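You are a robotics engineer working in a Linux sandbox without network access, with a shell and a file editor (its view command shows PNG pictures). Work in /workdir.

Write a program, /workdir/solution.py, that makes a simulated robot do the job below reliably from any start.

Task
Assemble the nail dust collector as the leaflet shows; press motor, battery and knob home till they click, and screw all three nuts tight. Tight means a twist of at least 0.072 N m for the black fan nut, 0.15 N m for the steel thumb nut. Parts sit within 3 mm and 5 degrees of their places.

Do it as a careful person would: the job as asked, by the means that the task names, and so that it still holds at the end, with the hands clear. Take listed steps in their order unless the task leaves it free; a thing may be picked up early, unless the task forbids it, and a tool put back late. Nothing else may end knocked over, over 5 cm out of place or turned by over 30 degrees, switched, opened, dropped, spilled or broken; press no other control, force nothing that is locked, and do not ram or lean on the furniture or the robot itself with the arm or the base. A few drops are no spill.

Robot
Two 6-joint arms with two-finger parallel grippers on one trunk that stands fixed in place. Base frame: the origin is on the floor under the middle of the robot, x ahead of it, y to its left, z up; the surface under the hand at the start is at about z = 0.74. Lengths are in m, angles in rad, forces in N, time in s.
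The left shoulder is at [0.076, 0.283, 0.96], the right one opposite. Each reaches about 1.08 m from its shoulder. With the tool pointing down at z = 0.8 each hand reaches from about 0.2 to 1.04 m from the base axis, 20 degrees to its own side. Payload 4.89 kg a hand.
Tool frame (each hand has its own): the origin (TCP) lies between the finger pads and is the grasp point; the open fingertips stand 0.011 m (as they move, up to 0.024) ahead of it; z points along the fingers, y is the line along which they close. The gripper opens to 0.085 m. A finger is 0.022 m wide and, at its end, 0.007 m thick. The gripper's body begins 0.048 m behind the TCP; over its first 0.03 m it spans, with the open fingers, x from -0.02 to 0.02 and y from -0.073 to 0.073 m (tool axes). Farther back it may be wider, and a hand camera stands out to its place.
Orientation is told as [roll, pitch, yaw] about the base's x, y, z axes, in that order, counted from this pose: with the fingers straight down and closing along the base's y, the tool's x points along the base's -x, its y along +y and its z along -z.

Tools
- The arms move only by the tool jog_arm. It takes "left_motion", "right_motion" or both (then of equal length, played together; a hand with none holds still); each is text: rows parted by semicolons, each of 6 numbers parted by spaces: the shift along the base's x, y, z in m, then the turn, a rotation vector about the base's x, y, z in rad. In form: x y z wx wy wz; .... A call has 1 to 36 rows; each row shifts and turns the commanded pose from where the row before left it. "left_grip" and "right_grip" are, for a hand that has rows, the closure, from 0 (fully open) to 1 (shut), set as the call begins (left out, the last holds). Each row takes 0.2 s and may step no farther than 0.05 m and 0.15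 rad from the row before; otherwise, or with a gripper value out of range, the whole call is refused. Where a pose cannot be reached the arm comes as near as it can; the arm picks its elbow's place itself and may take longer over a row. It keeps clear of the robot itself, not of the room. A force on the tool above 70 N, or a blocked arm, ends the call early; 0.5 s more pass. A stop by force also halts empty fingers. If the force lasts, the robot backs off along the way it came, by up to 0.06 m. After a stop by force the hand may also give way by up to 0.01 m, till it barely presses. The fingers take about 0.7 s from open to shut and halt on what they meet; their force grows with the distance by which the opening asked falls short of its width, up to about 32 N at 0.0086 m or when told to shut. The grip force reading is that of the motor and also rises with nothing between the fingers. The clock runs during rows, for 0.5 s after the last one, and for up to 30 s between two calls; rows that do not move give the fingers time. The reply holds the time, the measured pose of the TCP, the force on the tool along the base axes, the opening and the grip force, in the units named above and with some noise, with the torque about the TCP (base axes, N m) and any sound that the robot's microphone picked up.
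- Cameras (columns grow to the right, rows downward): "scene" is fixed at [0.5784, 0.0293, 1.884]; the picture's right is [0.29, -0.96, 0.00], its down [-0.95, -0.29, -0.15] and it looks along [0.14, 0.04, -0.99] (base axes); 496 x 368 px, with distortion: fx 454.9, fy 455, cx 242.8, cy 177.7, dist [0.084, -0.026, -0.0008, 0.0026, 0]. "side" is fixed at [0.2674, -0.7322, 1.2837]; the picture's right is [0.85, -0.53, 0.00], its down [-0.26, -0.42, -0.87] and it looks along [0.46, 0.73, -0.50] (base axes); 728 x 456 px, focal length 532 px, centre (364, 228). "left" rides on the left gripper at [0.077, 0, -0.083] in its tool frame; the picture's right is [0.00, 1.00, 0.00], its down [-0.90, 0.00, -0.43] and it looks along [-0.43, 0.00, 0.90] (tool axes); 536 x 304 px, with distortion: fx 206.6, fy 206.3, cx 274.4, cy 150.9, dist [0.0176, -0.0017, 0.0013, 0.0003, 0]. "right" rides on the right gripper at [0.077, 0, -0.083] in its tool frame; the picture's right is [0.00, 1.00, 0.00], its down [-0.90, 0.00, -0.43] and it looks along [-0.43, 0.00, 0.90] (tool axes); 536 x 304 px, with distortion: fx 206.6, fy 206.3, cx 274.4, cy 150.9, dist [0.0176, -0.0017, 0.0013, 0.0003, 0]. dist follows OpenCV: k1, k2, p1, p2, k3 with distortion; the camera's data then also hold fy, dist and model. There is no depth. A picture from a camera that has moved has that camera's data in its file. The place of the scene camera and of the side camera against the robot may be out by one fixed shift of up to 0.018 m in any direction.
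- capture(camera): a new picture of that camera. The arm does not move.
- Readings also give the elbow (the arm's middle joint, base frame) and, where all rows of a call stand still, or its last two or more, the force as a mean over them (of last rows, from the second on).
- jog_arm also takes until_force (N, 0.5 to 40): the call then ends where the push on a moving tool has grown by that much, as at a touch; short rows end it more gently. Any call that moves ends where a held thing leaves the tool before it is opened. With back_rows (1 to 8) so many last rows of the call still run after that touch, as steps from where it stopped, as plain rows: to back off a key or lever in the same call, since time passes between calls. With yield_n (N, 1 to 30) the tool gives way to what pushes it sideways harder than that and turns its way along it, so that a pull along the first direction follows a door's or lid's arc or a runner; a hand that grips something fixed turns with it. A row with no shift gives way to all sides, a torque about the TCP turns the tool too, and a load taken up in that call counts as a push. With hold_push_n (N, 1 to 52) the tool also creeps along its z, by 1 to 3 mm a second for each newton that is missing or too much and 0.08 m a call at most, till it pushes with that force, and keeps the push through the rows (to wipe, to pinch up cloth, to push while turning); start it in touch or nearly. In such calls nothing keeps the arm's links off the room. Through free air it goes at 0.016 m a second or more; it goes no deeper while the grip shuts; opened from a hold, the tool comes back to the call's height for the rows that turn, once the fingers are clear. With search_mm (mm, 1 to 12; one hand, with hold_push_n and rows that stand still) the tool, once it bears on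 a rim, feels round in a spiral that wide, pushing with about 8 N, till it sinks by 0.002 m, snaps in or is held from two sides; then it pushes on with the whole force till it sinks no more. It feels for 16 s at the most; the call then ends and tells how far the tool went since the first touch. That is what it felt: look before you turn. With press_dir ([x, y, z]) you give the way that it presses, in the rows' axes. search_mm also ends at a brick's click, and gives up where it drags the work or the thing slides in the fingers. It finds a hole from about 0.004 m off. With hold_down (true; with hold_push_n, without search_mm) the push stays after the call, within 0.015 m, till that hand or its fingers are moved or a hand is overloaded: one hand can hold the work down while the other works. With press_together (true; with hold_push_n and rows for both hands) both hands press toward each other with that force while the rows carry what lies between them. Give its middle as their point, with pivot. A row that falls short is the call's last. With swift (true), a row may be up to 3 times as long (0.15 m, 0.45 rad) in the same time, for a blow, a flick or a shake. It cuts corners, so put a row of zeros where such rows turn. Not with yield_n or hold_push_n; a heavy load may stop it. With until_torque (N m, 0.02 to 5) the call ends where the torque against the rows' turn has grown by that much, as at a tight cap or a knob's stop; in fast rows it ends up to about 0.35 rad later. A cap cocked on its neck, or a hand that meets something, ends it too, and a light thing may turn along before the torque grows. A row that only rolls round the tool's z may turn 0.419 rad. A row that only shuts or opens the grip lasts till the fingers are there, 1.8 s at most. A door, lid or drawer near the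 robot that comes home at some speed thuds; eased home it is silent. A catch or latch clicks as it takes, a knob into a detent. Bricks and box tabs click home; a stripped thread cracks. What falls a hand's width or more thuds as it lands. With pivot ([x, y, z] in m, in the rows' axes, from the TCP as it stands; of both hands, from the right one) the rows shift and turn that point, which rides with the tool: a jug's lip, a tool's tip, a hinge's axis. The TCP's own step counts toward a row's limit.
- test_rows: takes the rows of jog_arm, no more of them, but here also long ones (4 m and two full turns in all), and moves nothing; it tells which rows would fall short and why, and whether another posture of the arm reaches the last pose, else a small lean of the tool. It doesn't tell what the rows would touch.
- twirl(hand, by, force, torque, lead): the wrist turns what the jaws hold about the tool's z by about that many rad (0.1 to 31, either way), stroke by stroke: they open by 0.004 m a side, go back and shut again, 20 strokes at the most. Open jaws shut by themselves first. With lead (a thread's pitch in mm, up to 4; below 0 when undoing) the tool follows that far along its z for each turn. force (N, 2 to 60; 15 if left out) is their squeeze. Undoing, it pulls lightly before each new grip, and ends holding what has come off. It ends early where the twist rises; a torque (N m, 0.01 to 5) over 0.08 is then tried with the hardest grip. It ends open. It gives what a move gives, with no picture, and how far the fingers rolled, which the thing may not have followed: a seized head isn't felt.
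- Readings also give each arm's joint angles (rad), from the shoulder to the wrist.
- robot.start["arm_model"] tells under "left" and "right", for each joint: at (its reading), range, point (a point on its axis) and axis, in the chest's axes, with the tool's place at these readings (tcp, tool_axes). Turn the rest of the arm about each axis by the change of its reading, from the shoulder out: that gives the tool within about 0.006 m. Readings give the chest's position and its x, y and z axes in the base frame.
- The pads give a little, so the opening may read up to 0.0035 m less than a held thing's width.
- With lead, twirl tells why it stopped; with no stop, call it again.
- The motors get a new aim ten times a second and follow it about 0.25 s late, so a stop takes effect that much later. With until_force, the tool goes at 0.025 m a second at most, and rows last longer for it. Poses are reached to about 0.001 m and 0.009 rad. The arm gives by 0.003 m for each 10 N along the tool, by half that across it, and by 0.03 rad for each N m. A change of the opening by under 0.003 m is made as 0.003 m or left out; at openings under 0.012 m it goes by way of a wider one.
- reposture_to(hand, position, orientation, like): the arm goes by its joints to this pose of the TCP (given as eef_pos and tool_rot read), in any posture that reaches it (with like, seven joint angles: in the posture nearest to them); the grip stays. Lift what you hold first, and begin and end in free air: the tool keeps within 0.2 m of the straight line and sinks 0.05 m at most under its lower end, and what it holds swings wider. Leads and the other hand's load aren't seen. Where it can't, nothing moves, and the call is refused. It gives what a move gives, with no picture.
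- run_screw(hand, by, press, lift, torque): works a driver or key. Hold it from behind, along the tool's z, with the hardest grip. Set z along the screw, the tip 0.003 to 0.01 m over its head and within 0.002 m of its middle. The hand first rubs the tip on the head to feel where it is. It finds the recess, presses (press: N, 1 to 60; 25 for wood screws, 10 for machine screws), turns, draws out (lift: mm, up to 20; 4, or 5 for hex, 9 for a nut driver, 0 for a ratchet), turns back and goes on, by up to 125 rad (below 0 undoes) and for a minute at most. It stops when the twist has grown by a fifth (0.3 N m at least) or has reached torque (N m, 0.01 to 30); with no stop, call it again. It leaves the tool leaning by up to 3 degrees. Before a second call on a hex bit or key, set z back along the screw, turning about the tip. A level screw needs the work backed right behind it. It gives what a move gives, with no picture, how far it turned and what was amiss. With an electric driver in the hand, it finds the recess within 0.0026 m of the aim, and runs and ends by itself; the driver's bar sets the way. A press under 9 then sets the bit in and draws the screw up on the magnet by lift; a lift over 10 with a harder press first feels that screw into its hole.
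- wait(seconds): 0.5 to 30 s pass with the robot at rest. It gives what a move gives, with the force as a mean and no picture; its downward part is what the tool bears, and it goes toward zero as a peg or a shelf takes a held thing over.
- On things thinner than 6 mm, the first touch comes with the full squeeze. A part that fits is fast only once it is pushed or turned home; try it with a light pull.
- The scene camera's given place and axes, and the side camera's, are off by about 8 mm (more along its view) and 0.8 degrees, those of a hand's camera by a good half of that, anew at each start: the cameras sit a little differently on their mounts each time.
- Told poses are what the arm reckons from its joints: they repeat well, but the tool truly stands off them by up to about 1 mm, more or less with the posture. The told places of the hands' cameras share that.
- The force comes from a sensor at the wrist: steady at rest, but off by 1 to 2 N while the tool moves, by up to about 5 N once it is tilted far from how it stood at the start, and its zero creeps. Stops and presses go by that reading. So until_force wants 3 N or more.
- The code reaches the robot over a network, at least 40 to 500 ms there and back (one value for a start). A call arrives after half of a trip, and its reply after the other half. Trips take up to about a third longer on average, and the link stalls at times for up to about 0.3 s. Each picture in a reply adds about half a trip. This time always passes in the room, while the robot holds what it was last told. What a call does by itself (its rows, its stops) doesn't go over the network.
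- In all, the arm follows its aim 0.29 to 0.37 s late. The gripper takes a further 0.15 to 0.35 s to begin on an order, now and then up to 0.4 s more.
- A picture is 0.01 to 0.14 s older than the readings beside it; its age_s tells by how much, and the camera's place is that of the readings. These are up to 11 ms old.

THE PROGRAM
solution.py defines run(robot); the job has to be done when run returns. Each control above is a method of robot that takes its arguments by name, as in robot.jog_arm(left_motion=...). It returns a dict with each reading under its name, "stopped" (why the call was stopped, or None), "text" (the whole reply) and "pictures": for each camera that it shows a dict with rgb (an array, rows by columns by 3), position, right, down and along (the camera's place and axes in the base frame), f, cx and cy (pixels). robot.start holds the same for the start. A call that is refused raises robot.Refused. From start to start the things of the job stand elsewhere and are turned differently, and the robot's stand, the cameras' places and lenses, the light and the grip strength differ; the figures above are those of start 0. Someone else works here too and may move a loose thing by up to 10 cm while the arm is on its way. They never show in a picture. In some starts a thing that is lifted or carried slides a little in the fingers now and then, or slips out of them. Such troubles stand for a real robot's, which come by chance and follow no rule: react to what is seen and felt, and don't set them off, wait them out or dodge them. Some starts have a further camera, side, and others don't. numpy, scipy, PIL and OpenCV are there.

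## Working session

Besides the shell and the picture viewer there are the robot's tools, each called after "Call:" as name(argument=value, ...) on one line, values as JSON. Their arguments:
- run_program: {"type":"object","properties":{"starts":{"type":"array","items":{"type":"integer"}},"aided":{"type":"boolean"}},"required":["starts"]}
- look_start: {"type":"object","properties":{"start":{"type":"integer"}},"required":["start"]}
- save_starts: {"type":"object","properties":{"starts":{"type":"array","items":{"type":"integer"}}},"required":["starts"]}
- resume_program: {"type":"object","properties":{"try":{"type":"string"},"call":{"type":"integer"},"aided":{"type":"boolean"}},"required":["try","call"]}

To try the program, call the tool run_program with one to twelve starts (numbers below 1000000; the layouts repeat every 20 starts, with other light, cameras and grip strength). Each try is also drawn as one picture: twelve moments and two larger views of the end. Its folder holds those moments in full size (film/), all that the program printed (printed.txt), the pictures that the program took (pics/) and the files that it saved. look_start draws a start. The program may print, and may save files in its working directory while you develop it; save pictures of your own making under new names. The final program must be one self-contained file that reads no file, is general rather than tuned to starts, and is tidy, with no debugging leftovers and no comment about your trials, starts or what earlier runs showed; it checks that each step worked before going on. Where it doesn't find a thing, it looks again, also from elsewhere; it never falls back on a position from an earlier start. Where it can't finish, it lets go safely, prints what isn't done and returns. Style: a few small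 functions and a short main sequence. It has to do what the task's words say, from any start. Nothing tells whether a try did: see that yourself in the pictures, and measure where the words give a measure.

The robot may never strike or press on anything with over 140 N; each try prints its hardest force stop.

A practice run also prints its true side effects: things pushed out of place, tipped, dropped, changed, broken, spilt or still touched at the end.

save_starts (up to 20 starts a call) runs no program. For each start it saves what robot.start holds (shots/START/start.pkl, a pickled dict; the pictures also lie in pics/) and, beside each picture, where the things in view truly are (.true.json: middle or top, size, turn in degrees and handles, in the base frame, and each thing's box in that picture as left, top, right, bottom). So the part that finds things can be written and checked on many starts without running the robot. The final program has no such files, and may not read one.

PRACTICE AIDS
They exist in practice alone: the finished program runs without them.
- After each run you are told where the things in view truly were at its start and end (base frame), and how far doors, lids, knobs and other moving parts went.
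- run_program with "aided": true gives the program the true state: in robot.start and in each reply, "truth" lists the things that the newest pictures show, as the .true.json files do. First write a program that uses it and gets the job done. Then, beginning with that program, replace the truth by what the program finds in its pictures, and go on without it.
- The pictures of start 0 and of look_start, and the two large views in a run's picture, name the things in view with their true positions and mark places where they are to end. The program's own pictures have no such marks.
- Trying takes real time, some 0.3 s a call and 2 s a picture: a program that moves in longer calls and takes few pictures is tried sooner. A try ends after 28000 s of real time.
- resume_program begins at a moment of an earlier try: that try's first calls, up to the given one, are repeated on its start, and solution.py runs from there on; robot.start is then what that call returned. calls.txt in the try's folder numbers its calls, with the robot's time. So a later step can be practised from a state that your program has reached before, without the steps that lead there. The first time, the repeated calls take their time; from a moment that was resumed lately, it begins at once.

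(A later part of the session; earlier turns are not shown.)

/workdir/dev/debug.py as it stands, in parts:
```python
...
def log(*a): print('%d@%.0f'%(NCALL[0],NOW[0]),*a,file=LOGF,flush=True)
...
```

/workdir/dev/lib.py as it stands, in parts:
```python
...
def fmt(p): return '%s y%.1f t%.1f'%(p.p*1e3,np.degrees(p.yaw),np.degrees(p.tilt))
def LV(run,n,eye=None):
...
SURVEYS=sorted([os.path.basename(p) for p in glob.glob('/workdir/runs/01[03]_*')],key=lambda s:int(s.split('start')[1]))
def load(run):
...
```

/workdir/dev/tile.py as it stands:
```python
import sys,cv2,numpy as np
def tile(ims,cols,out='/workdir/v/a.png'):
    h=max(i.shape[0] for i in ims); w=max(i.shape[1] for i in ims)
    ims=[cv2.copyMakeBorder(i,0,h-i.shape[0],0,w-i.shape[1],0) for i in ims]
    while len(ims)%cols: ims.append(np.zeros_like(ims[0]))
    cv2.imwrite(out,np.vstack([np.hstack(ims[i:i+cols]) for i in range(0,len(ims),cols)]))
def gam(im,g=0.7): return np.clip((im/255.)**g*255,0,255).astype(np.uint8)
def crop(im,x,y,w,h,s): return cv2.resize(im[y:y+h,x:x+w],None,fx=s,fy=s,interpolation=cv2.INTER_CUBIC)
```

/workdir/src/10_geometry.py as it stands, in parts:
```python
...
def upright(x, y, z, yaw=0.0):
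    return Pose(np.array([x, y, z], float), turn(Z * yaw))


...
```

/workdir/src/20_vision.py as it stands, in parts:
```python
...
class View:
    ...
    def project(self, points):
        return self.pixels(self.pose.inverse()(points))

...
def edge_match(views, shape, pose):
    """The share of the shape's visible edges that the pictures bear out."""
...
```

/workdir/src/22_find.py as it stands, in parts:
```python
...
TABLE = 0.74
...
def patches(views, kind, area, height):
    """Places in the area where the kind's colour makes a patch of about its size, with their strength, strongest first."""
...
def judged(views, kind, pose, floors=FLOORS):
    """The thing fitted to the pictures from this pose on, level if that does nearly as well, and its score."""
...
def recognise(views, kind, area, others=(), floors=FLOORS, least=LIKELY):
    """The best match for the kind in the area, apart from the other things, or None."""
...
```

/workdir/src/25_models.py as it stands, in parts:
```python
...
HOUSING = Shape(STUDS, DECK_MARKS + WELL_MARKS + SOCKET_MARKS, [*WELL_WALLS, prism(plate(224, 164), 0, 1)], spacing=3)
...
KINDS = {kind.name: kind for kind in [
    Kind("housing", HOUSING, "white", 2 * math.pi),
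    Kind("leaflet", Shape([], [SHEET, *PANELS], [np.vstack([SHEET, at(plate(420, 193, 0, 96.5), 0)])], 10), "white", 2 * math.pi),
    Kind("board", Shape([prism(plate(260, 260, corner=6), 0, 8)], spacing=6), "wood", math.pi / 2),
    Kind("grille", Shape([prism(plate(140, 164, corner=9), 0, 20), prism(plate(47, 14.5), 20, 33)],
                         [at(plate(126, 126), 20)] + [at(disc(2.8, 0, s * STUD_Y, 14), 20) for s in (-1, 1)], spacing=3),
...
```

View /workdir/v/a.png

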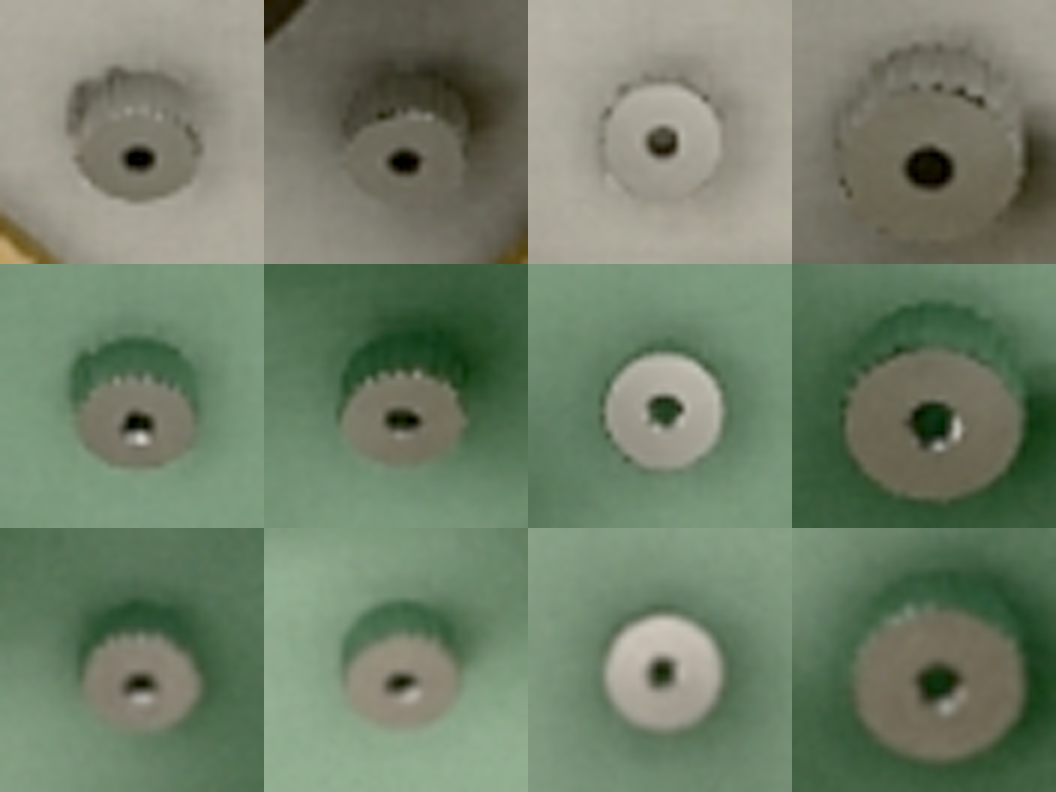

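```bash
cd /workdir && grep -h -A1 -B3 "bring_in" runs/015_start62/log.txt | sed -n '36,200p' | sed "s/ cpu[0-9]*//; s/  */ /g" | cut -c1-150 | grep -v refit; echo; ./lg 015_start49 455 660 | grep -v "refit\|^ "; for s in 41 43 45 48 55; do grep -h "bring_in" runs/015_start$s/log.txt | sed 's/.*off//; s/v[0-9]* cpu.*//' | tr '\n' ' '; echo; done
```

```text
--
540@1114 check_load v139 was 0.22 slid 0.60 dz -2.8 free 0.68 d [-0.7 0.7 -3.6] t1.3
543@1122 r {'until_force': 5} [678.7 10. 859.8] yaw 2.35 F [0.4 0.3 1.2] T [-5. 6. 3.] w 23.5 ff 41 r13 touch
543@1122 bring_in -> goal [679.2 10.1 859. ] off [-0.5 -0.1 0.8] v139
544@1126 r {'hold_push_n': 4} [678.7 10. 859.8] yaw 2.35 F [-0.3 -0.1 5. ] T [-7. 10. 3.] w 23.5 ff 41 
--
675@1442 l {'until_force': 5} [679.9 9.1 865.3] yaw 2.35 F [-1.1 -0.2 0.7] T [8. 2. 0.] w 23.5 ff 40 r8 touch
676@1448 l {'hold_push_n': 5, 'search_mm': 4} [678.3 9.8 856.3] yaw 2.35 F [-0.4 0.1 1. ] T [ 3. 1. -1.] w 23.5 ff 41 r10 it sank and bears again, or 
676@1448 bring_in -> goal [679.9 8.5 856.2] off [-1.6 1.3 0.1] v146
677@1452 l {'hold_push_n': 4} [678.3 9.8 856.2] yaw 2.35 F [ 0.1 -0.2 3.2] T [ 5. 11. -2.] w 23.5 ff 41 
--
805@1763 check_load v153 was 0.53 slid 0.58 dz 0.4 free 0.64 d [-0.3 0.2 0.4] t1.7
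808@1771 r {'until_force': 5} [679. 10.1 855.4] yaw 2.35 F [-0.1 0.1 1.4] T [-2. 0. 3.] w 23.9 ff 41 r12 touch
808@1771 bring_in -> goal [679.4 9.6 856. ] off [-0.4 0.5 -0.6] v153
809@1774 r {'hold_push_n': 4} [679. 10.1 855.4] yaw 2.35 F [-0.5 -0.3 3.4] T [ 1. -3. 4.] w 23.9 ff 40 
--
940@2089 l {'until_force': 5} [679.1 9.4 865.7] yaw 2.35 F [ 0.4 -0.9 0.2] T [16. 11. -1.] w 23.9 ff 41 r7 touch
941@2095 l {'hold_push_n': 5, 'search_mm': 4} [677.7 10. 857.2] yaw 2.35 F [ 0.4 -0.9 0.3] T [15. 7. -1.] w 23.9 ff 41 r10 it sank and bears again, or
941@2095 bring_in -> goal [679.4 9. 856.4] off [-1.7 1. 0.8] v160
942@2098 l {'hold_push_n': 4} [677.8 10. 857.1] yaw 2.35 F [-0.5 -0.7 4.8] T [16. 12. -1.] w 23.9 ff 40 

457@884 l feel{6} [508.2 3.6 766.9] yaw -0.02 F [ 0.4 -0.1 0. ] T [ 5. 5. -2.] w 39.9 ff 0 
460@889 take -> w 23.4 held [ -0.1 0. -26.1] y150.0 t0.0 v103
462@894 l {} [620.1 10.3 885.8] yaw 0.98 F [ 0. -0.2 0. ] T [ 5. 1. -1.] w 0.0 ff 30 HEARD thud r8 the held thing left the tool; the commanded pose is now the measured one
462@894 TROUBLE the thumb_nut slipped out
489@931 take_stock -> leaflet [879.7 -9.6 742. ] y-89.6 t2.2 s0.52
500@958 inspect -> left thumb_nut [559.4 49.1 739.9] y0.7 t0.0 s0.68 v120
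500@958 best_grasp -> wall 332 str 510 [559.4 49.1 766.3] head 0.01 tilt 0.00 w24 o40 room {} v120
505@967 l feel{6} [559.5 49.6 765.6] yaw 0.01 F [ 0.1 -0.1 0.5] T [ 5. 3. -1.] w 39.9 ff 0 
508@972 take -> w 24.1 held [ 0.2 -0. -26.1] y0.0 t0.0 v121
512@981 check_load v122 was 0.46 slid 0.50 dz 0.4 free 0.56 d [-0.7 0.8 -0.5] t4.0
515@988 l feel{5} [776.9 19.7 855.4] yaw 2.35 F [ 0.9 -0.7 1. ] T [12. 7. 1.] w 24.1 ff 37 r12 touch
515@988 bring_in -> goal [777. 19.2 856.1] off [-0.1 0.5 -0.7] v122
516@991 l {push 4} [776.9 19.7 855.4] yaw 2.35 F [ 0.4 -0.5 3.2] T [11. 9. 0.] w 24.1 ff 37 
517@994 l roll [776.7 19.4 854.6] yaw -2.36 F [0.4 0.5 3.4] T [5. 7. 1.] w 23.4 ff 37 
523@1008 l roll [776.6 19.7 857.4] yaw -2.35 F [-0.4 -0.6 0.4] T [11. 2. 1.] w 23.4 ff 37 
529@1022 l roll [776.3 20.1 857.3] yaw -2.35 F [0.1 0.5 0.5] T [-2. 6. 0.] w 23.4 ff 37 
535@1036 l roll [776.6 20.2 857.7] yaw -2.35 F [ 0.2 -0.2 0.3] T [ 6. 2. -1.] w 23.4 ff 37 
541@1050 l roll [777. 20.1 857.5] yaw -2.35 F [ 0.4 -0.2 0. ] T [1. 8. 0.] w 23.4 ff 36 
547@1063 l roll [776.6 19.8 857.6] yaw -2.35 F [ 0.3 -0.4 0.1] T [ 9. 6. -1.] w 23.4 ff 36 
553@1077 l roll [776.7 19.6 857.9] yaw -2.35 F [-1.4 -2. 0.7] T [-3. 12. -2.] w 23.4 ff 37 
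559@1090 l roll [776.7 19.7 857.7] yaw -2.35 F [0. 0.1 0.3] T [4. 6. 0.] w 23.4 ff 37 
565@1104 l roll [776.8 19.8 857.5] yaw -2.35 F [ 0.5 -0.3 0. ] T [ 4. 10. -1.] w 23.4 ff 37 
571@1118 l roll [776.8 19.8 858. ] yaw -2.35 F [ 0.6 -0.2 0.5] T [ 5. 10. -1.] w 23.4 ff 37 
577@1133 l roll [776.8 20.1 857.6] yaw -2.35 F [ 0.4 -0.2 -0.1] T [ 2. 0. -1.] w 23.4 ff 37 
583@1147 l roll [776.5 19.8 857.6] yaw -2.35 F [0.6 0. 0. ] T [1. 9. 1.] w 23.4 ff 37 
589@1161 l roll [777. 20. 857.6] yaw -2.35 F [ 0.9 -0.2 0.1] T [ 8. 16. 0.] w 23.4 ff 37 
595@1174 l roll [776.9 19.6 857.4] yaw -2.35 F [0. 0. 0.2] T [ 2. 2. -2.] w 23.4 ff 37 
601@1188 l roll [776.6 20. 857.7] yaw -2.35 F [-0.5 -0.1 0. ] T [ 1. 5. -3.] w 24.1 ff 37 
607@1202 l roll [776.9 19.8 857.9] yaw -2.35 F [ 0.4 0. -0.3] T [ 3. 7. -1.] w 24.1 ff 37 
612@1212 TROUBLE the thumb_nut does not get tight
613@1214 set_down left
613@1214 free_spot -> [507.5 4. 740. ] v122
614@1216 l {} [776.7 20.5 888.2] yaw 2.35 F [ 0.2 0.2 -0.8] T [ 2. 6. -1.] w 0.0 ff 27 r4 the held thing left the tool; the commanded pose is now the measured one
614@1216 TROUBLE the thumb_nut slipped out
641@1254 take_stock -> leaflet [879.7 -9.6 742. ] y-89.6 t2.2 s0.52
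651@1279 inspect -> right thumb_nut [ 888.1 -219.2 749.7] y94.4 t87.2 s0.41 v139
651@1279 best_grasp -> wall 652 str 770 [ 887.3 -203.3 772. ] head -1.52 tilt 0.40 w23 o31 room {'leaflet': -27.6, 'board': 7.8} v139
654@1286 TROUBLE the thumb_nut is not where it was
 [-0.1  0.3  3.2]   [ 0.2 -0.2  0.6]   [-0.4  0.3  4.8]   [-0.2 -0.   0.6]   [-0.3 -0.5 -0.2]   [-0.3  0.6  5. ]   [-0.4  0.9  6.1]   [ 0.3  1.3 10.1]   [ 0.3  0.6 -1.2]   [-0.3  0.8  2. ]  
 [-0.  -0.2  2. ]   [-0.5  0.1 -1.3]   [ 0.4 -1.8  4.5]   [-0.7 -0.  -0.5]   [ 0.2  0.2 -1.3]   [-0.8  0.2  4.2]   [0.2 0.1 4.1]   [-0.1  1.5  9.5]   [ 0.   0.2 -0.6]   [-0.4 -0.   0.6]  
 [ 0.1 -0.3  1.1]   [ 0.3 -0.2 -1.5]   [ 0.4 -0.2  4.9]   [ 0.5  0.  -1.6]   [ 0.1  0.2 -0.6]   [ 0.1 -0.2  5.1]   [-0.  -0.2  4.7]   [ 0.6 -0.1  9.5]   [ 0.3  0.  -0.4]   [-0.9 -0.3  1.6]  
 [-0.  -0.3  1.6]   [-0.1  0.2 -0.4]   [-0.1  0.   3.6]   [ 0.5  0.  -0.6]   [0.2 0.1 0.1]   [-0.5  0.1  5.9]   [0.2 0.1 5.2]   [ 0.7  0.3 10.1]   [-0.1 -0.   0.9]   [-0.   0.2  1. ]  
 [0.2 0.4 1.1]   [-0.2  0.  -1.1]   [-0.5  0.2  4.5]   [-0.   0.3 -0.8]   [0.2 0.6 0.1]   [-0.5  0.1  4.8]   [-0.4  0.2  4.6]   [ 0.2 -0.1  9.9]   [0.3 0.2 0.5]   [-0.2 -0.3  0.6]  
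```

```bash
cd /workdir && ./lg 015_start57 160 260 | grep -v "^ \|refit"; ./lg 015_start47 60 130 | grep -v "^ \|refit";  cat > /tmp/u.py <<'E'
from lib import *
def near(run,n,p,half=45,s=3):
    v=LV(run,n); c=v.project(np.array([p]))[0].astype(int).clip(0,[535,303])
    return gam(crop(np.pad(v.rgb[:,:,::-1],((half,half),(half,half),(0,0))),c[0],c[1],2*half,2*half,s))
a=np.hstack([cv2.resize(LV('015_start58',n).rgb[:,:,::-1],(360,204)) for n in range(3)])
b=np.hstack([near('015_start57',n,[.805,.153,.747]) for n in (82,83,84,85)])
d=[pickle.load(open(f'runs/015_start47/view{n:03d}.pkl','rb')) for n in range(32,50)]
print([t for x in d for t in x['truth'] if 'motor' in t['name']][:1])
c=np.hstack([near('015_start47',n,[.552,.473,.753]) for n in (32,33,34,35)])
cv2.imwrite('v/a.png',np.vstack([a,b,c]))
vs=[LV('015_start58',n) for n in range(3)]; K=KINDS['housing']
print([(p*1e3,round(float(s),2)) for p,s in patches(vs,K,[[0.3,-0.35],[1.1,0.35]],.79)][:8])
t=recognise(vs,K,[[0.3,-0.35],[1.1,0.35]],floors=[TABLE],least=.1); print(fmt(t.pose),t.score)
t=judged(vs,K,upright(.636,-.017,.74,np.radians(-102)),[TABLE]); print(fmt(t.pose),t.score,edge_match(vs,HOUSING,t.pose))
E
./py /tmp/u.py
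```

```text
172@272 take_stock -> leaflet [1041. 12.9 734.6] y-87.2 t17.5 s0.33
183@297 inspect -> left fan_nut [798.8 282.2 748. ] y-129.3 t0.0 s0.82 v64
183@297 best_grasp -> wall 178 str 642 [798.8 282.2 774.9] head 0.10 tilt 0.00 w20 o36 room {'board': 4.2} v64
188@305 l feel{6} [799.5 282.1 774.8] yaw 0.10 F [-0.5 0. 0.3] T [ 0. -8. 2.] w 36.5 ff 0 
191@310 take -> w 19.8 held [ -0.6 0. -26.7] y-135.0 t0.0 v65
193@315 l {} [807.5 173.3 884.7] yaw 1.27 F [-0.8 -0.2 -0.1] T [ 1. -11. 2.] w 0.0 ff 20 HEARD thud r9 the held thing left the tool; the commanded pose is now the measured one
193@315 TROUBLE the fan_nut slipped out
220@345 take_stock -> leaflet [1041. 12.9 734.6] y-87.2 t17.5 s0.33
231@370 inspect -> left fan_nut [805.1 152.5 740. ] y84.2 t0.0 s0.48 v82
231@370 best_grasp -> wall 293 str 682 [805.1 152.5 773.4] head -1.41 tilt 0.00 w20 o36 room {'housing': -4.7} v82
236@379 l feel{6} [805.6 153.1 794.2] yaw -1.41 F [-0.7 0.3 0.8] T [-4. -8. 2.] w 36.5 ff 0 r7 touch
236@379 TROUBLE the fingers met something on their way to the fan_nut
249@402 inspect -> left fan_nut [805.3 152.8 740. ] y112.7 t0.0 s0.49 v88
249@402 best_grasp -> wall 293 str 683 [805.3 152.8 773.4] head -1.44 tilt 0.00 w20 o36 room {'housing': -5.7} v88
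254@411 l feel{6} [805.4 152.8 794.4] yaw -1.43 F [-1.2 0.3 1.3] T [ -2. -14. 2.] w 35.8 ff 0 r7 touch
254@411 TROUBLE the fingers met something on their way to the fan_nut
63@90 take_stock -> leaflet [773.8 -2.5 741.2] y-91.7 t1.2 s0.50
63@90 draw_near -> [630.5 -0.4 740. ] y-81.0 t0.0 v27
63@90 install =========== motor
69@115 inspect -> left motor [541.3 416.3 746.2] y170.8 t16.1 s0.59 v30
69@115 best_grasp -> wall 13 str 364 [540.9 420.9 776.4] head 1.41 tilt 0.08 w38 o54 room {'board': 8.5} v30
74@125 l feel{6} [542.1 421.3 776. ] yaw 1.41 F [1.1 0. 1.1] T [-1. 15. 0.] w 54.4 ff 0 
77@130 take -> w 38.2 held [ -2.8 -0. -30.9] y90.0 t11.3 v31
77@130 set_down left
77@130 free_spot -> [432.2 -0.4 740. ] v31
78@132 l {} [542.2 420.8 896. ] yaw 1.41 F [0.4 0.1 0.7] T [-2. 3. 0.] w 0.0 ff 25 r8 the held thing left the tool; the commanded pose is now the measured one
78@132 TROUBLE the motor slipped out
105@165 take_stock -> leaflet [773.8 -2.5 741.2] y-91.7 t1.2 s0.50
128@216 inspect -> left None v54
[{'name': 'fan motor', 'centre': [0.552, 0.473, 0.753], 'size': [0.038, 0.038, 0.045], 'yaw': -13.0, 'tilt': 121, 'foot_top_z': [0.725, 0.781]}]
[(array([560., 210., 790.]), 0.11), (array([ 570., -350.,  790.]), 0.07)]
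[609.9 189.6 731.1] y178.8 t2.6 0.16249900116442986
[634.  -18.3 731.2] y-101.9 t0.3 0.0 0.7348565625728579
```

View /workdir/v/a.png

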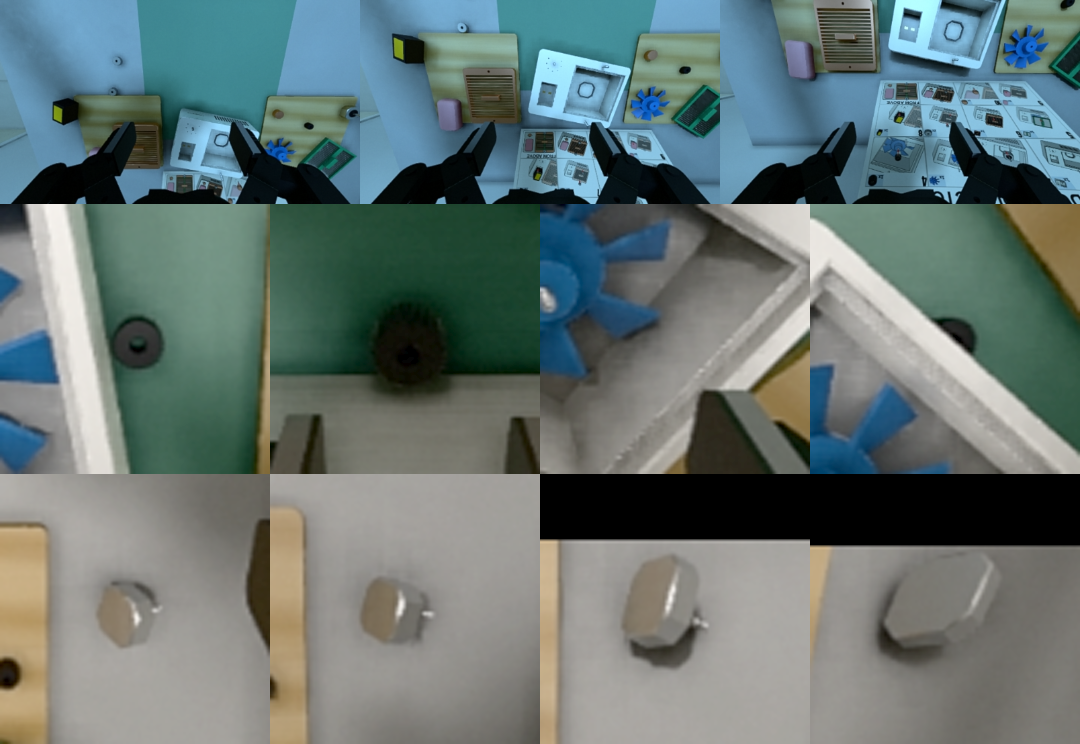

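```bash
cd /workdir && cat > /tmp/wb.py <<'E'
from lib import *
np.set_printoptions(precision=2)
for run in sorted(os.path.basename(p) for p in glob.glob('runs/01[45]_*'))+SURVEYS[:8]:
    out=[]
    fs=sorted(glob.glob(f'runs/{run}/view*.pkl'))[:30]
    vs=[LV(run,int(f[-7:-4])) for f in fs]
    for side in ('right','left'):
        V=[v for v in vs if v.side==side]
        if not V: continue
        def tint(v):
            s=cv2.GaussianBlur(v.rgb.astype(np.float32),(0,0),.7)[v.free>0][::7]+6; return np.log(s[:,::2]/s[:,1:2]),s[:,1]
        ts=[tint(v) for v in V]
        pooled=np.median(np.vstack([t for t,_ in ts[:3]]),0)
        br=np.median([np.median(t[g>=np.percentile(g,96)],0) for t,g in ts[:3]],0)
        bright=np.median([np.median(t[g>=np.percentile(g,96)],0) for t,g in ts[:6]],0)
        out.append('%s pooled %s bright3 %s bright6 %s'%(side[0],pooled,br,bright))
    print(run,*out,sep='  ')
E
./py /tmp/wb.py; ./lg 015_start62 76 110 | cut -c1-150| grep -v "^ "; grep -h "push_n': \(30\|42\)" runs/015_*/log.txt | grep -v snap | cut -c1-150; grep -h "tighten" runs/015_*/log.txt | cut -c1-120
```

```text
014_start40  r pooled [ 0.01 -0.1 ] bright3 [ 0.01 -0.08] bright6 [ 0.01 -0.08]  l pooled [ 0.05 -0.17] bright3 [ 0.04 -0.07] bright6 [ 0.04 -0.07]
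014_start42  r pooled [-0.06 -0.08] bright3 [-0.05 -0.05] bright6 [-0.05 -0.05]  l pooled [-0.01 -0.13] bright3 [-0.01 -0.04] bright6 [-0.01 -0.04]
014_start44  r pooled [ 0.05 -0.11] bright3 [ 0.05 -0.08] bright6 [ 0.05 -0.08]  l pooled [ 0.03 -0.18] bright3 [ 0.03 -0.07] bright6 [ 0.03 -0.07]
014_start46  r pooled [-0.06 -0.06] bright3 [-0.05 -0.04] bright6 [-0.05 -0.04]  l pooled [ 0.   -0.15] bright3 [-0.   -0.06] bright6 [-0.   -0.06]
015_start41  r pooled [-0.04 -0.05] bright3 [-0.03 -0.02] bright6 [-0.03 -0.02]  l pooled [ 0.03 -0.14] bright3 [ 0.03 -0.05] bright6 [ 0.03 -0.05]
015_start43  r pooled [ 0.03 -0.1 ] bright3 [ 0.04 -0.08] bright6 [ 0.04 -0.08]  l pooled [ 0.03 -0.18] bright3 [ 0.02 -0.07] bright6 [ 0.02 -0.06]
015_start45  r pooled [ 0.   -0.03] bright3 [ 0.01 -0.01] bright6 [ 0.01 -0.01]  l pooled [ 0.   -0.08] bright3 [0.   0.01] bright6 [0. 0.]
015_start47  r pooled [-0.01 -0.07] bright3 [-0.01 -0.04] bright6 [-0.01 -0.04]  l pooled [ 0.04 -0.17] bright3 [ 0.03 -0.06] bright6 [ 0.03 -0.06]
015_start48  r pooled [ 0.03 -0.08] bright3 [ 0.04 -0.06] bright6 [ 0.04 -0.05]  l pooled [ 0.06 -0.16] bright3 [ 0.05 -0.06] bright6 [ 0.05 -0.06]
015_start49  r pooled [ 0.02 -0.08] bright3 [ 0.03 -0.07] bright6 [ 0.03 -0.06]  l pooled [ 0.02 -0.14] bright3 [ 0.02 -0.04] bright6 [ 0.02 -0.04]
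015_start51  r pooled [-0.   -0.06] bright3 [ 0.   -0.03] bright6 [ 0.   -0.03]  l pooled [-0.02 -0.12] bright3 [-0.02 -0.04] bright6 [-0.02 -0.04]
015_start55  r pooled [ 0.01 -0.11] bright3 [ 0.02 -0.09] bright6 [ 0.02 -0.09]  l pooled [ 0.03 -0.2 ] bright3 [ 0.02 -0.09] bright6 [ 0.01 -0.09]
015_start57  r pooled [-0.   -0.08] bright3 [ 0.01 -0.06] bright6 [ 0.   -0.05]  l pooled [ 0.02 -0.13] bright3 [ 0.02 -0.04] bright6 [ 0.02 -0.04]
015_start58  r pooled [-0.37  0.14] bright3 [-0.35  0.11] bright6 [-0.35  0.1 ]
015_start60  r pooled [-0.02  0.02] bright3 [-0.01  0.05] bright6 [-0.02  0.05]  l pooled [ 0.01 -0.12] bright3 [ 0.01 -0.02] bright6 [ 0.01 -0.02]
015_start62  r pooled [ 0.04 -0.16] bright3 [ 0.04 -0.13] bright6 [ 0.04 -0.13]  l pooled [ 0.07 -0.24] bright3 [ 0.06 -0.13] bright6 [ 0.06 -0.12]
010_start20  r pooled [ 0.03 -0.06] bright3 [ 0.03 -0.04] bright6 [ 0.03 -0.04]  l pooled [-0.03 -0.06] bright3 [-0.01 -0.03] bright6 [-0.01 -0.04]
010_start21  r pooled [-0.03 -0.08] bright3 [-0.03 -0.06] bright6 [-0.03 -0.06]  l pooled [ 0.13 -0.19] bright3 [ 0.14 -0.16] bright6 [ 0.14 -0.16]
010_start22  r pooled [ 0.02 -0.1 ] bright3 [ 0.02 -0.07] bright6 [ 0.02 -0.07]  l pooled [-0.03 -0.07] bright3 [-0.01 -0.07] bright6 [-0.02 -0.06]
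010_start23  r pooled [ 0.02 -0.11] bright3 [ 0.02 -0.08] bright6 [ 0.02 -0.08]  l pooled [ 0.01 -0.1 ] bright3 [ 0.02 -0.08] bright6 [ 0.02 -0.08]
010_start24  r pooled [ 0.02 -0.09] bright3 [ 0.02 -0.07] bright6 [ 0.02 -0.07]  l pooled [-0.02 -0.05] bright3 [-0.   -0.05] bright6 [-0.   -0.05]
010_start25  r pooled [-0.01 -0.05] bright3 [-0.01 -0.02] bright6 [-0.01 -0.02]  l pooled [-0.05 -0.04] bright3 [-0.03 -0.03] bright6 [-0.03 -0.03]
010_start26  r pooled [ 0.02 -0.06] bright3 [ 0.02 -0.03] bright6 [ 0.02 -0.03]  l pooled [-0.   -0.01] bright3 [ 0.01 -0.01] bright6 [ 0.01 -0.01]
010_start27  r pooled [-0.02 -0.02] bright3 [-0.01  0.  ] bright6 [-0.01  0.  ]  l pooled [ 0.02 -0.04] bright3 [ 0.04 -0.03] bright6 [ 0.04 -0.03]
77@132 l {} [554.4 372.3 798.6] yaw -0.77 F [ 0.2 -0.4 -0.3] T [ 6. 3. -2.] w 27.3 ff 0 r5 the held thing left the tool; the commanded pose is now the
77@132 TROUBLE stopped in row 5 (left hand): the held thing left the tool; the commanded pose is now the measured one
78@134 TROUBLE the motor slipped out
106@170 take_stock -> leaflet [766.3 -10.3 743.2] y-90.2 t1.2 s0.51
197@345 tighten -> True zero 0.010 [13, 10, 13, 15] v46 cpu0
343@682 tighten -> True zero 0.000 [21, 8, 22, 24, 30, 28] v69 cpu0
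436@884 tighten -> True zero 0.040 [15, 22, 20, 27, 33, 37] v78 cpu0
198@364 tighten -> True zero 0.020 [1, 13, 14, 13] v46 cpu4
349@702 tighten -> True zero 0.030 [18, 25, 17, 25, 30, 37, 44] v69 cpu0
433@892 tighten -> True zero -0.010 [25, 25, 33] v76 cpu0
218@472 tighten -> True zero -0.030 [8, 10, 10] v55 cpu0
396@860 tighten -> True zero 0.030 [7, 11, 14, 16, 18, 23, 29, 27, 17, 18, 23, 18, 16, 15, 29] v82 cpu0
495@1070 tighten -> True zero 0.010 [11, 17, 20, 23, 21, 21, 15, 14, 27, 30, 22, 12, 22, 21, 17, 11, 21, 25] v89 cpu0
197@385 tighten -> True zero -0.010 [8, 10, 10, 14] v46 cpu0
437@916 tighten -> True zero 0.020 [20, 25, 21, 22, 29, 27] v105 cpu0
523@1117 tighten -> True zero 0.020 [23, 27, 23, 26, 34] v112 cpu0
268@492 tighten -> True zero 0.010 [12, 11, 15, 15] v68 cpu0
413@794 tighten -> True zero 0.010 [12, 18, 26, 31, 31] v91 cpu0
196@387 tighten -> True zero 0.000 [11, 12, 11] v46 cpu0
223@393 tighten -> True zero -0.010 [11, 11, 15] v52 cpu0
372@713 tighten -> True zero -0.010 [17, 23, 28, 32] v77 cpu0
483@957 tighten -> True zero 0.000 [13, 16, 21, 15, 24, 29, 34] v88 cpu0
277@560 tighten -> True zero -0.010 [7, 10, 10, 12] v71 cpu0
443@930 tighten -> True zero 0.020 [13, 20, 24, 35, 38, 37] v102 cpu0
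```

```bash
cd /workdir && wc -l src/*.py dev/*.py && cat src/10_geometry.py src/20_vision.py
```

```text
  134 src/10_geometry.py
  167 src/20_vision.py
  135 src/22_find.py
   74 src/25_models.py
  156 src/30_hand.py
  197 src/40_bench.py
  321 src/50_job.py
   45 dev/ba.py
   26 dev/base.py
   75 dev/debug.py
   37 dev/dims.py
   32 dev/dims2.py
   24 dev/dims3.py
   40 dev/exp1.py
   60 dev/exp2.py
   22 dev/exp3.py
   23 dev/exp4.py
   34 dev/exp5.py
   82 dev/exp_common.py
   21 dev/fing.py
   52 dev/lib.py
   11 dev/montage.py
    7 dev/off.py
    9 dev/sweep.py
   17 dev/t.py
    8 dev/tile.py
   27 dev/tri.py
   13 dev/truths.py
 1849 total
import math
from dataclasses import dataclass, replace
from functools import cache, cached_property

import cv2
import numpy as np
from scipy.spatial import ConvexHull
from scipy.spatial.transform import Rotation

MM = 0.001
X, Y, Z = np.eye(3)


# ---------------------------------------------------------------- geometry

def turn(vector):
    return Rotation.from_rotvec(vector).as_matrix()


def turn_of(matrix):
    return Rotation.from_matrix(matrix).as_rotvec()


def unit(v):
    return v / (np.linalg.norm(v, axis=-1, keepdims=True) + 1e-12)


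def wrap(angle, period=2 * math.pi):
    return (angle + period / 2) % period - period / 2


@dataclass
class Pose:
    p: np.ndarray
    R: np.ndarray

    def __call__(self, points):
        return np.asarray(points) @ self.R.T + self.p

    def __matmul__(self, other):
        return Pose(self(other.p), self.R @ other.R)

    def inverse(self):
        return Pose(-self.p @ self.R, self.R.T)

    def moved(self, shift):
        return Pose(self.p + shift, self.R)

    def turned(self, vector):
        return Pose(self.p, turn(vector) @ self.R)

    @property
    def yaw(self):
        return math.atan2(self.R[1, 0] - self.R[0, 1], self.R[0, 0] + self.R[1, 1])

    @property
    def tilt(self):
        return math.acos(np.clip(self.R[2, 2], -1, 1))


def upright(x, y, z, yaw=0.0):
    return Pose(np.array([x, y, z], float), turn(Z * yaw))


def disc(radius, x=0, y=0, sides=28):
    a = np.arange(sides) * 2 * math.pi / sides
    return np.c_[x + radius * np.cos(a), y + radius * np.sin(a)]


def plate(length, width, x=0, y=0, corner=0, steps=5):
    """A rectangle's outline, its corners cut (steps=1) or rounded."""
    a = np.linspace(0, math.pi / 2, steps + 1 if corner else 1)
    q = np.c_[length / 2 + corner * (np.cos(a) - 1), width / 2 + corner * (np.sin(a) - 1)]
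    return np.vstack([q, q[::-1] * [-1, 1], -q, q[::-1] * [1, -1]]) + [x, y]


def at(outline, z):
    return np.c_[outline, np.full(len(outline), z)] * MM


def prism(outline, low, high):
    return np.vstack([at(outline, low), at(outline, high)])


class Shape:
    """A thing's edges, from convex solids and flat marks; screens only hide edges."""

    def __init__(self, solids=(), marks=(), screens=(), spacing=1.5):
        self.solids, self.marks, self.screens = list(solids), list(marks), list(screens)
        edges, self.hulls = [], []
        for k, points in enumerate([*solids, *screens]):
            hull = ConvexHull(points)
            self.hulls.append(np.unique(hull.equations.round(7), axis=0))
            normals = hull.equations[:, :3]
            for i, j in np.argwhere(hull.neighbors > np.arange(len(normals))[:, None]):
                a, b = points[np.delete(hull.simplices[i], j)]
                n, m = normals[i], normals[hull.neighbors[i, j]]
                if k < len(solids) and n @ m < 0.9999:
                    edges.append((a, b, n, m))
        for mark in marks:
            n = unit(np.cross(mark[1] - mark[0], mark[2] - mark[1]))
            edges += [(a, b, n, n) for a, b in zip(mark, np.roll(mark, -1, 0))]
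        rows = []
        for a, b, n, m in edges:
            length = np.linalg.norm(b - a)
            count = max(1, round(length / (spacing * MM)))
            rows += [np.r_[a + (b - a) * (i + 0.5) / count, (b - a) / length, n, m, length / count]
                     for i in range(count)]
        self.points, self.tangents, self.n, self.m, self.lengths = np.hsplit(np.array(rows), [3, 6, 9, 12])
        crease = (self.n * self.m).sum(1)
        self.sharp = (crease < 0.8) | (crease > 0.9999)
        self.corners = np.vstack([*solids, *screens, *marks])
        self.bounds = np.unique(ConvexHull(self.corners).equations.round(7), axis=0)
        self.middle = (self.corners.min(0) + self.corners.max(0)) / 2
        self.radius = np.linalg.norm((self.corners - self.middle)[:, :2], axis=1).max()

    def distance(self, points):
        return (points @ self.bounds[:, :3].T + self.bounds[:, 3]).max(1)

    def hides(self, points, eye, depth=0.4 * MM):
        rays, hidden = unit(eye - points), np.zeros(len(points), bool)
        for planes in self.hulls:
            slope = rays @ planes[:, :3].T
            t = -(points @ planes[:, :3].T + planes[:, 3]) / np.where(abs(slope) < 1e-9, 1e-9, slope)
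            enter = np.where(slope <= -1e-9, t, 0).max(1).clip(0)
            hidden |= np.where(slope > -1e-9, t, 9).min(1) - enter > depth
        return hidden

    def visible(self, eye, most=9999):
        rays = unit(eye - self.points)
        front, other = (self.n * rays).sum(1) > 0.03, (self.m * rays).sum(1) > 0.03
        index = np.flatnonzero((front ^ other) | (front & self.sharp))
        index = index[::len(index) // most + 1]
        return index[~self.hides(self.points[index] + rays[index] * 0.2 * MM, eye)]


# ---------------------------------------------------------------- pictures and fitting

class View:
    """One picture, with the pose of its camera corrected by the hand's mount."""

    def __init__(self, picture, eye):
        self.rgb = np.asarray(picture["rgb"], np.uint8)
        self.image = cv2.GaussianBlur(np.sqrt(self.rgb.astype(np.float32) + 6) * 16, (0, 0), 0.6)
        axes = np.c_[picture["right"], picture["down"], picture["along"]]
        self.told = Pose(np.array(picture["position"], float), Rotation.from_matrix(axes).as_matrix())
        self.f = np.array([picture["f"], picture.get("fy", picture["f"])])
        self.centre = np.array([picture["cx"], picture["cy"]])
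        self.dist = np.array(picture.get("dist", np.zeros(5)), float)
        self.eye, self.tool = eye, None
        self.free = np.ones(self.rgb.shape[:2], np.uint8)

    @property
    def pose(self):
        return self.told @ self.eye.mount

    def pixels(self, local):
        x, y = (local[:, :2] / local[:, 2:].clip(0.01)).clip(-2.2, 2.2).T
        k1, k2, p1, p2, k3 = self.dist
        r = x * x + y * y
        s = 1 + r * (k1 + r * (k2 + r * k3))
        return np.c_[x * s + 2 * p1 * x * y + p2 * (r + 2 * x * x),
                     y * s + 2 * p2 * x * y + p1 * (r + 2 * y * y)] * self.f + self.centre

    def project(self, points):
        return self.pixels(self.pose.inverse()(points))

    def sample(self, image, px, border=cv2.BORDER_REPLICATE):
        return cv2.remap(image, px.astype(np.float32), None, cv2.INTER_LINEAR, borderMode=border)

    def sees(self, px):
        return self.sample(self.free, px[None], cv2.BORDER_CONSTANT)[0] > 0

    def silhouette(self, points):
        mask = np.zeros_like(self.free)
        return cv2.fillConvexPoly(mask, cv2.convexHull(self.project(points).round().astype(np.int32)), 1)

    def blank(self, *solids):
        """Leaves what these solids hide out of all further use."""
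        for points in solids:
            self.free[self.silhouette(points) > 0] = 0
        self.free = cv2.erode(self.free, np.ones((5, 5), np.uint8), borderValue=0)

    @cached_property
    def colours(self):
        """For each material, how much each pixel looks like it, from 0 to 1."""
        rgb = cv2.GaussianBlur(self.rgb.astype(np.float32), (0, 0), 0.7) + 6
        seen = rgb[self.free > 0]
        tint = np.log(seen[:, ::2] / seen[:, 1:2])
        blueness = np.where((abs(tint - [0.05, -0.06]) < 0.2).all(1), tint[:, 1], -1)
        logs = np.log(rgb / np.median(seen[blueness >= np.median(blueness[blueness > -1])], axis=0))
        red, blue, light = logs[..., 0] - logs[..., 1], logs[..., 2] - logs[..., 1], logs.mean(2)
        around = cv2.medianBlur(self.rgb, 41).astype(np.float32) + 6
        power, upright_edge, slanted_edge = (cv2.GaussianBlur(part, (0, 0), 2.0) for part in self.gradients)
        rounded = power - np.hypot(upright_edge, slanted_edge)
        grey, coppery = ramp(np.hypot(red, blue / 2), 0.2, 0.1), ramp(red + 0.22 * blue, 0.13, 0.22)
        black = ramp(np.log(rgb.max(2) / around.max(2).clip(np.median(seen) / 1.5)), -0.5, -1.0)
        yellow = ramp(blue, -1.0, -1.4) * (1 - coppery) * ramp(light, -1.2, -0.8)
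        return dict(white=grey * ramp(light, 0.05, 0.25), steel=grey * rounded / (rounded + 150), black=black,
                    battery=np.maximum(ramp(np.log(rgb.max(2) / np.median(seen)), -0.7, -1.1), yellow),
                    blue=ramp(blue, 0.15, 0.35) * ramp(red, -0.1, -0.4),
                    green=ramp(red, -0.55, -0.85) * ramp(blue, 0.1, 0),
                    pink=ramp(red, 0.12, 0.22) * ramp(blue, -0.2, -0.1), copper=coppery * ramp(blue, -0.06, -0.16),
                    wood=ramp(blue, -0.2, -0.4) * ramp(red, 0, 0.1) * (1 - coppery))

    @cached_property
    def gradients(self):
        gx, gy = (cv2.Sobel(self.image, -1, *axis) / 6 for axis in ((1, 0), (0, 1)))
        return (gy * gy + gx * gx).sum(2), (gy * gy - gx * gx).sum(2), -2 * (gx * gy).sum(2)

    @cached_property
    def edges(self):
        """For eight directions, how near each pixel is to an edge that runs that way."""
        _, upright_edge, slanted_edge = self.gradients
        maps = []
        for angle in np.arange(8) * math.pi / 4:
            power = (upright_edge * math.cos(angle) + slanted_edge * math.sin(angle)).clip(0)
            maps.append(cv2.GaussianBlur(power / (power + 60), (0, 0), 1.2) * self.free)
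        return np.pad(maps, ((0, 0), (1, 1), (1, 1)))


def ramp(value, zero, one):
    return ((value - zero) / (one - zero)).clip(0, 1)


def edge_profiles(view, shape, pose, offsets):
    """The colour steps across each visible edge of the shape, and how those edges move."""
    camera = view.pose
    index = shape.visible(pose.inverse()(camera.p))
    relative = camera.inverse() @ pose
    local = relative(shape.points[index])
    px = view.pixels(local)
    along = view.pixels(local + shape.tangents[index] @ relative.R.T * shape.lengths[index]) - px
    keep = view.sees(px) & (local[:, 2] > 0.03) if len(px) else np.zeros(0, bool)
    if not keep.any():
        return None
    local, px, along = local[keep], px[keep], along[keep]
    normal = unit(along[:, ::-1] * [1, -1])
    line = px[:, None] + normal[:, None] * offsets[:, None]
    step = sum(view.sample(view.image, line + (along * s + normal * 0.7)[:, None])
               - view.sample(view.image, line + (along * s - normal * 0.7)[:, None]) for s in (-0.3, 0.3))
    pull = np.c_[normal, -(normal * local[:, :2]).sum(1) / local[:, 2]] * view.f[0] / local[:, 2:]
    return np.linalg.norm(step, axis=2) / 3.5, np.linalg.norm(along, axis=1), local, pull


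def edge_offsets(view, shape, pose, reach):
    offsets = np.arange(-reach, reach + 0.01, 0.5)
    found = edge_profiles(view, shape, pose, offsets)
    if found is None:
        return None
    steps, lengths, local, pull = found
    peaks = (steps[:, 1:-1] >= steps[:, :-2]) & (steps[:, 1:-1] > steps[:, 2:])
    merit = peaks * np.sqrt(steps[:, 1:-1]) * np.exp(-(offsets[1:-1] / reach) ** 2)
    rows, best = np.arange(len(steps)), merit.argmax(1) + 1
    a, b, c = steps[rows, best - 1], steps[rows, best], steps[rows, best + 1]
    offset = offsets[best] + (0.25 * (a - c) / np.minimum(a - 2 * b + c, -1e-6)).clip(-0.3, 0.3)
    return offset, peaks.any(1) * b * b / (b * b + 30), lengths, local, pull


def edge_match(views, shape, pose):
    """The share of the shape's visible edges that the pictures bear out."""
    good = total = 0.0
    for view in views:
        found = edge_offsets(view, shape, pose, 2)
        if found:
            offset, strength, lengths = found[:3]
            good += (lengths * strength * np.exp(-(offset / 0.8) ** 2)).sum()
            total += lengths.sum()
    return good / (total + 10)


def fit(views, shape, pose, slack, reaches=(6, 4, 3, 2, 2, 2), eye=None):
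    """Moves the pose, within about its slack, onto the pictured edges; with an eye, its mount too."""
    start = pose
    stiffness = 1 / np.r_[slack, [6 * MM] * 3, [0.012] * 3] ** 2
    for reach in reaches:
        A, b = [], []
        for view in views:
            found = edge_offsets(view, shape, pose, reach)
            if found:
                offset, strength, lengths, local, pull = found
                camera = view.pose
                world = pull @ camera.R.T
                A.append(np.c_[world, np.cross(camera(local) - pose.p, world),
                               -pull * (view.eye is eye), -np.cross(local, pull) * (view.eye is eye)])
                b.append(np.c_[offset, strength * lengths])
        if not A:
            break
        count = 12 if eye else 6
        A, (offset, weight), prior = np.vstack(A)[:, :count], np.vstack(b).T, stiffness[:count]
        drift = np.r_[pose.p - start.p, turn_of(pose.R @ start.R.T)]
        if eye:
            drift = np.r_[drift, eye.mount.p, turn_of(eye.mount.R)]
        x = np.zeros(count)
        for _ in range(5):
            w = weight / (1 + ((offset - A @ x) / (0.22 * reach)) ** 2) ** 2
            x = np.linalg.solve(A.T @ (A * w[:, None]) + np.diag(prior), A.T @ (w * offset) - prior * drift)
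        pose = pose.moved(x[:3]).turned(x[3:6])
        if eye:
            eye.mount = eye.mount @ Pose(x[6:9], turn(x[9:]))
    return pose
```

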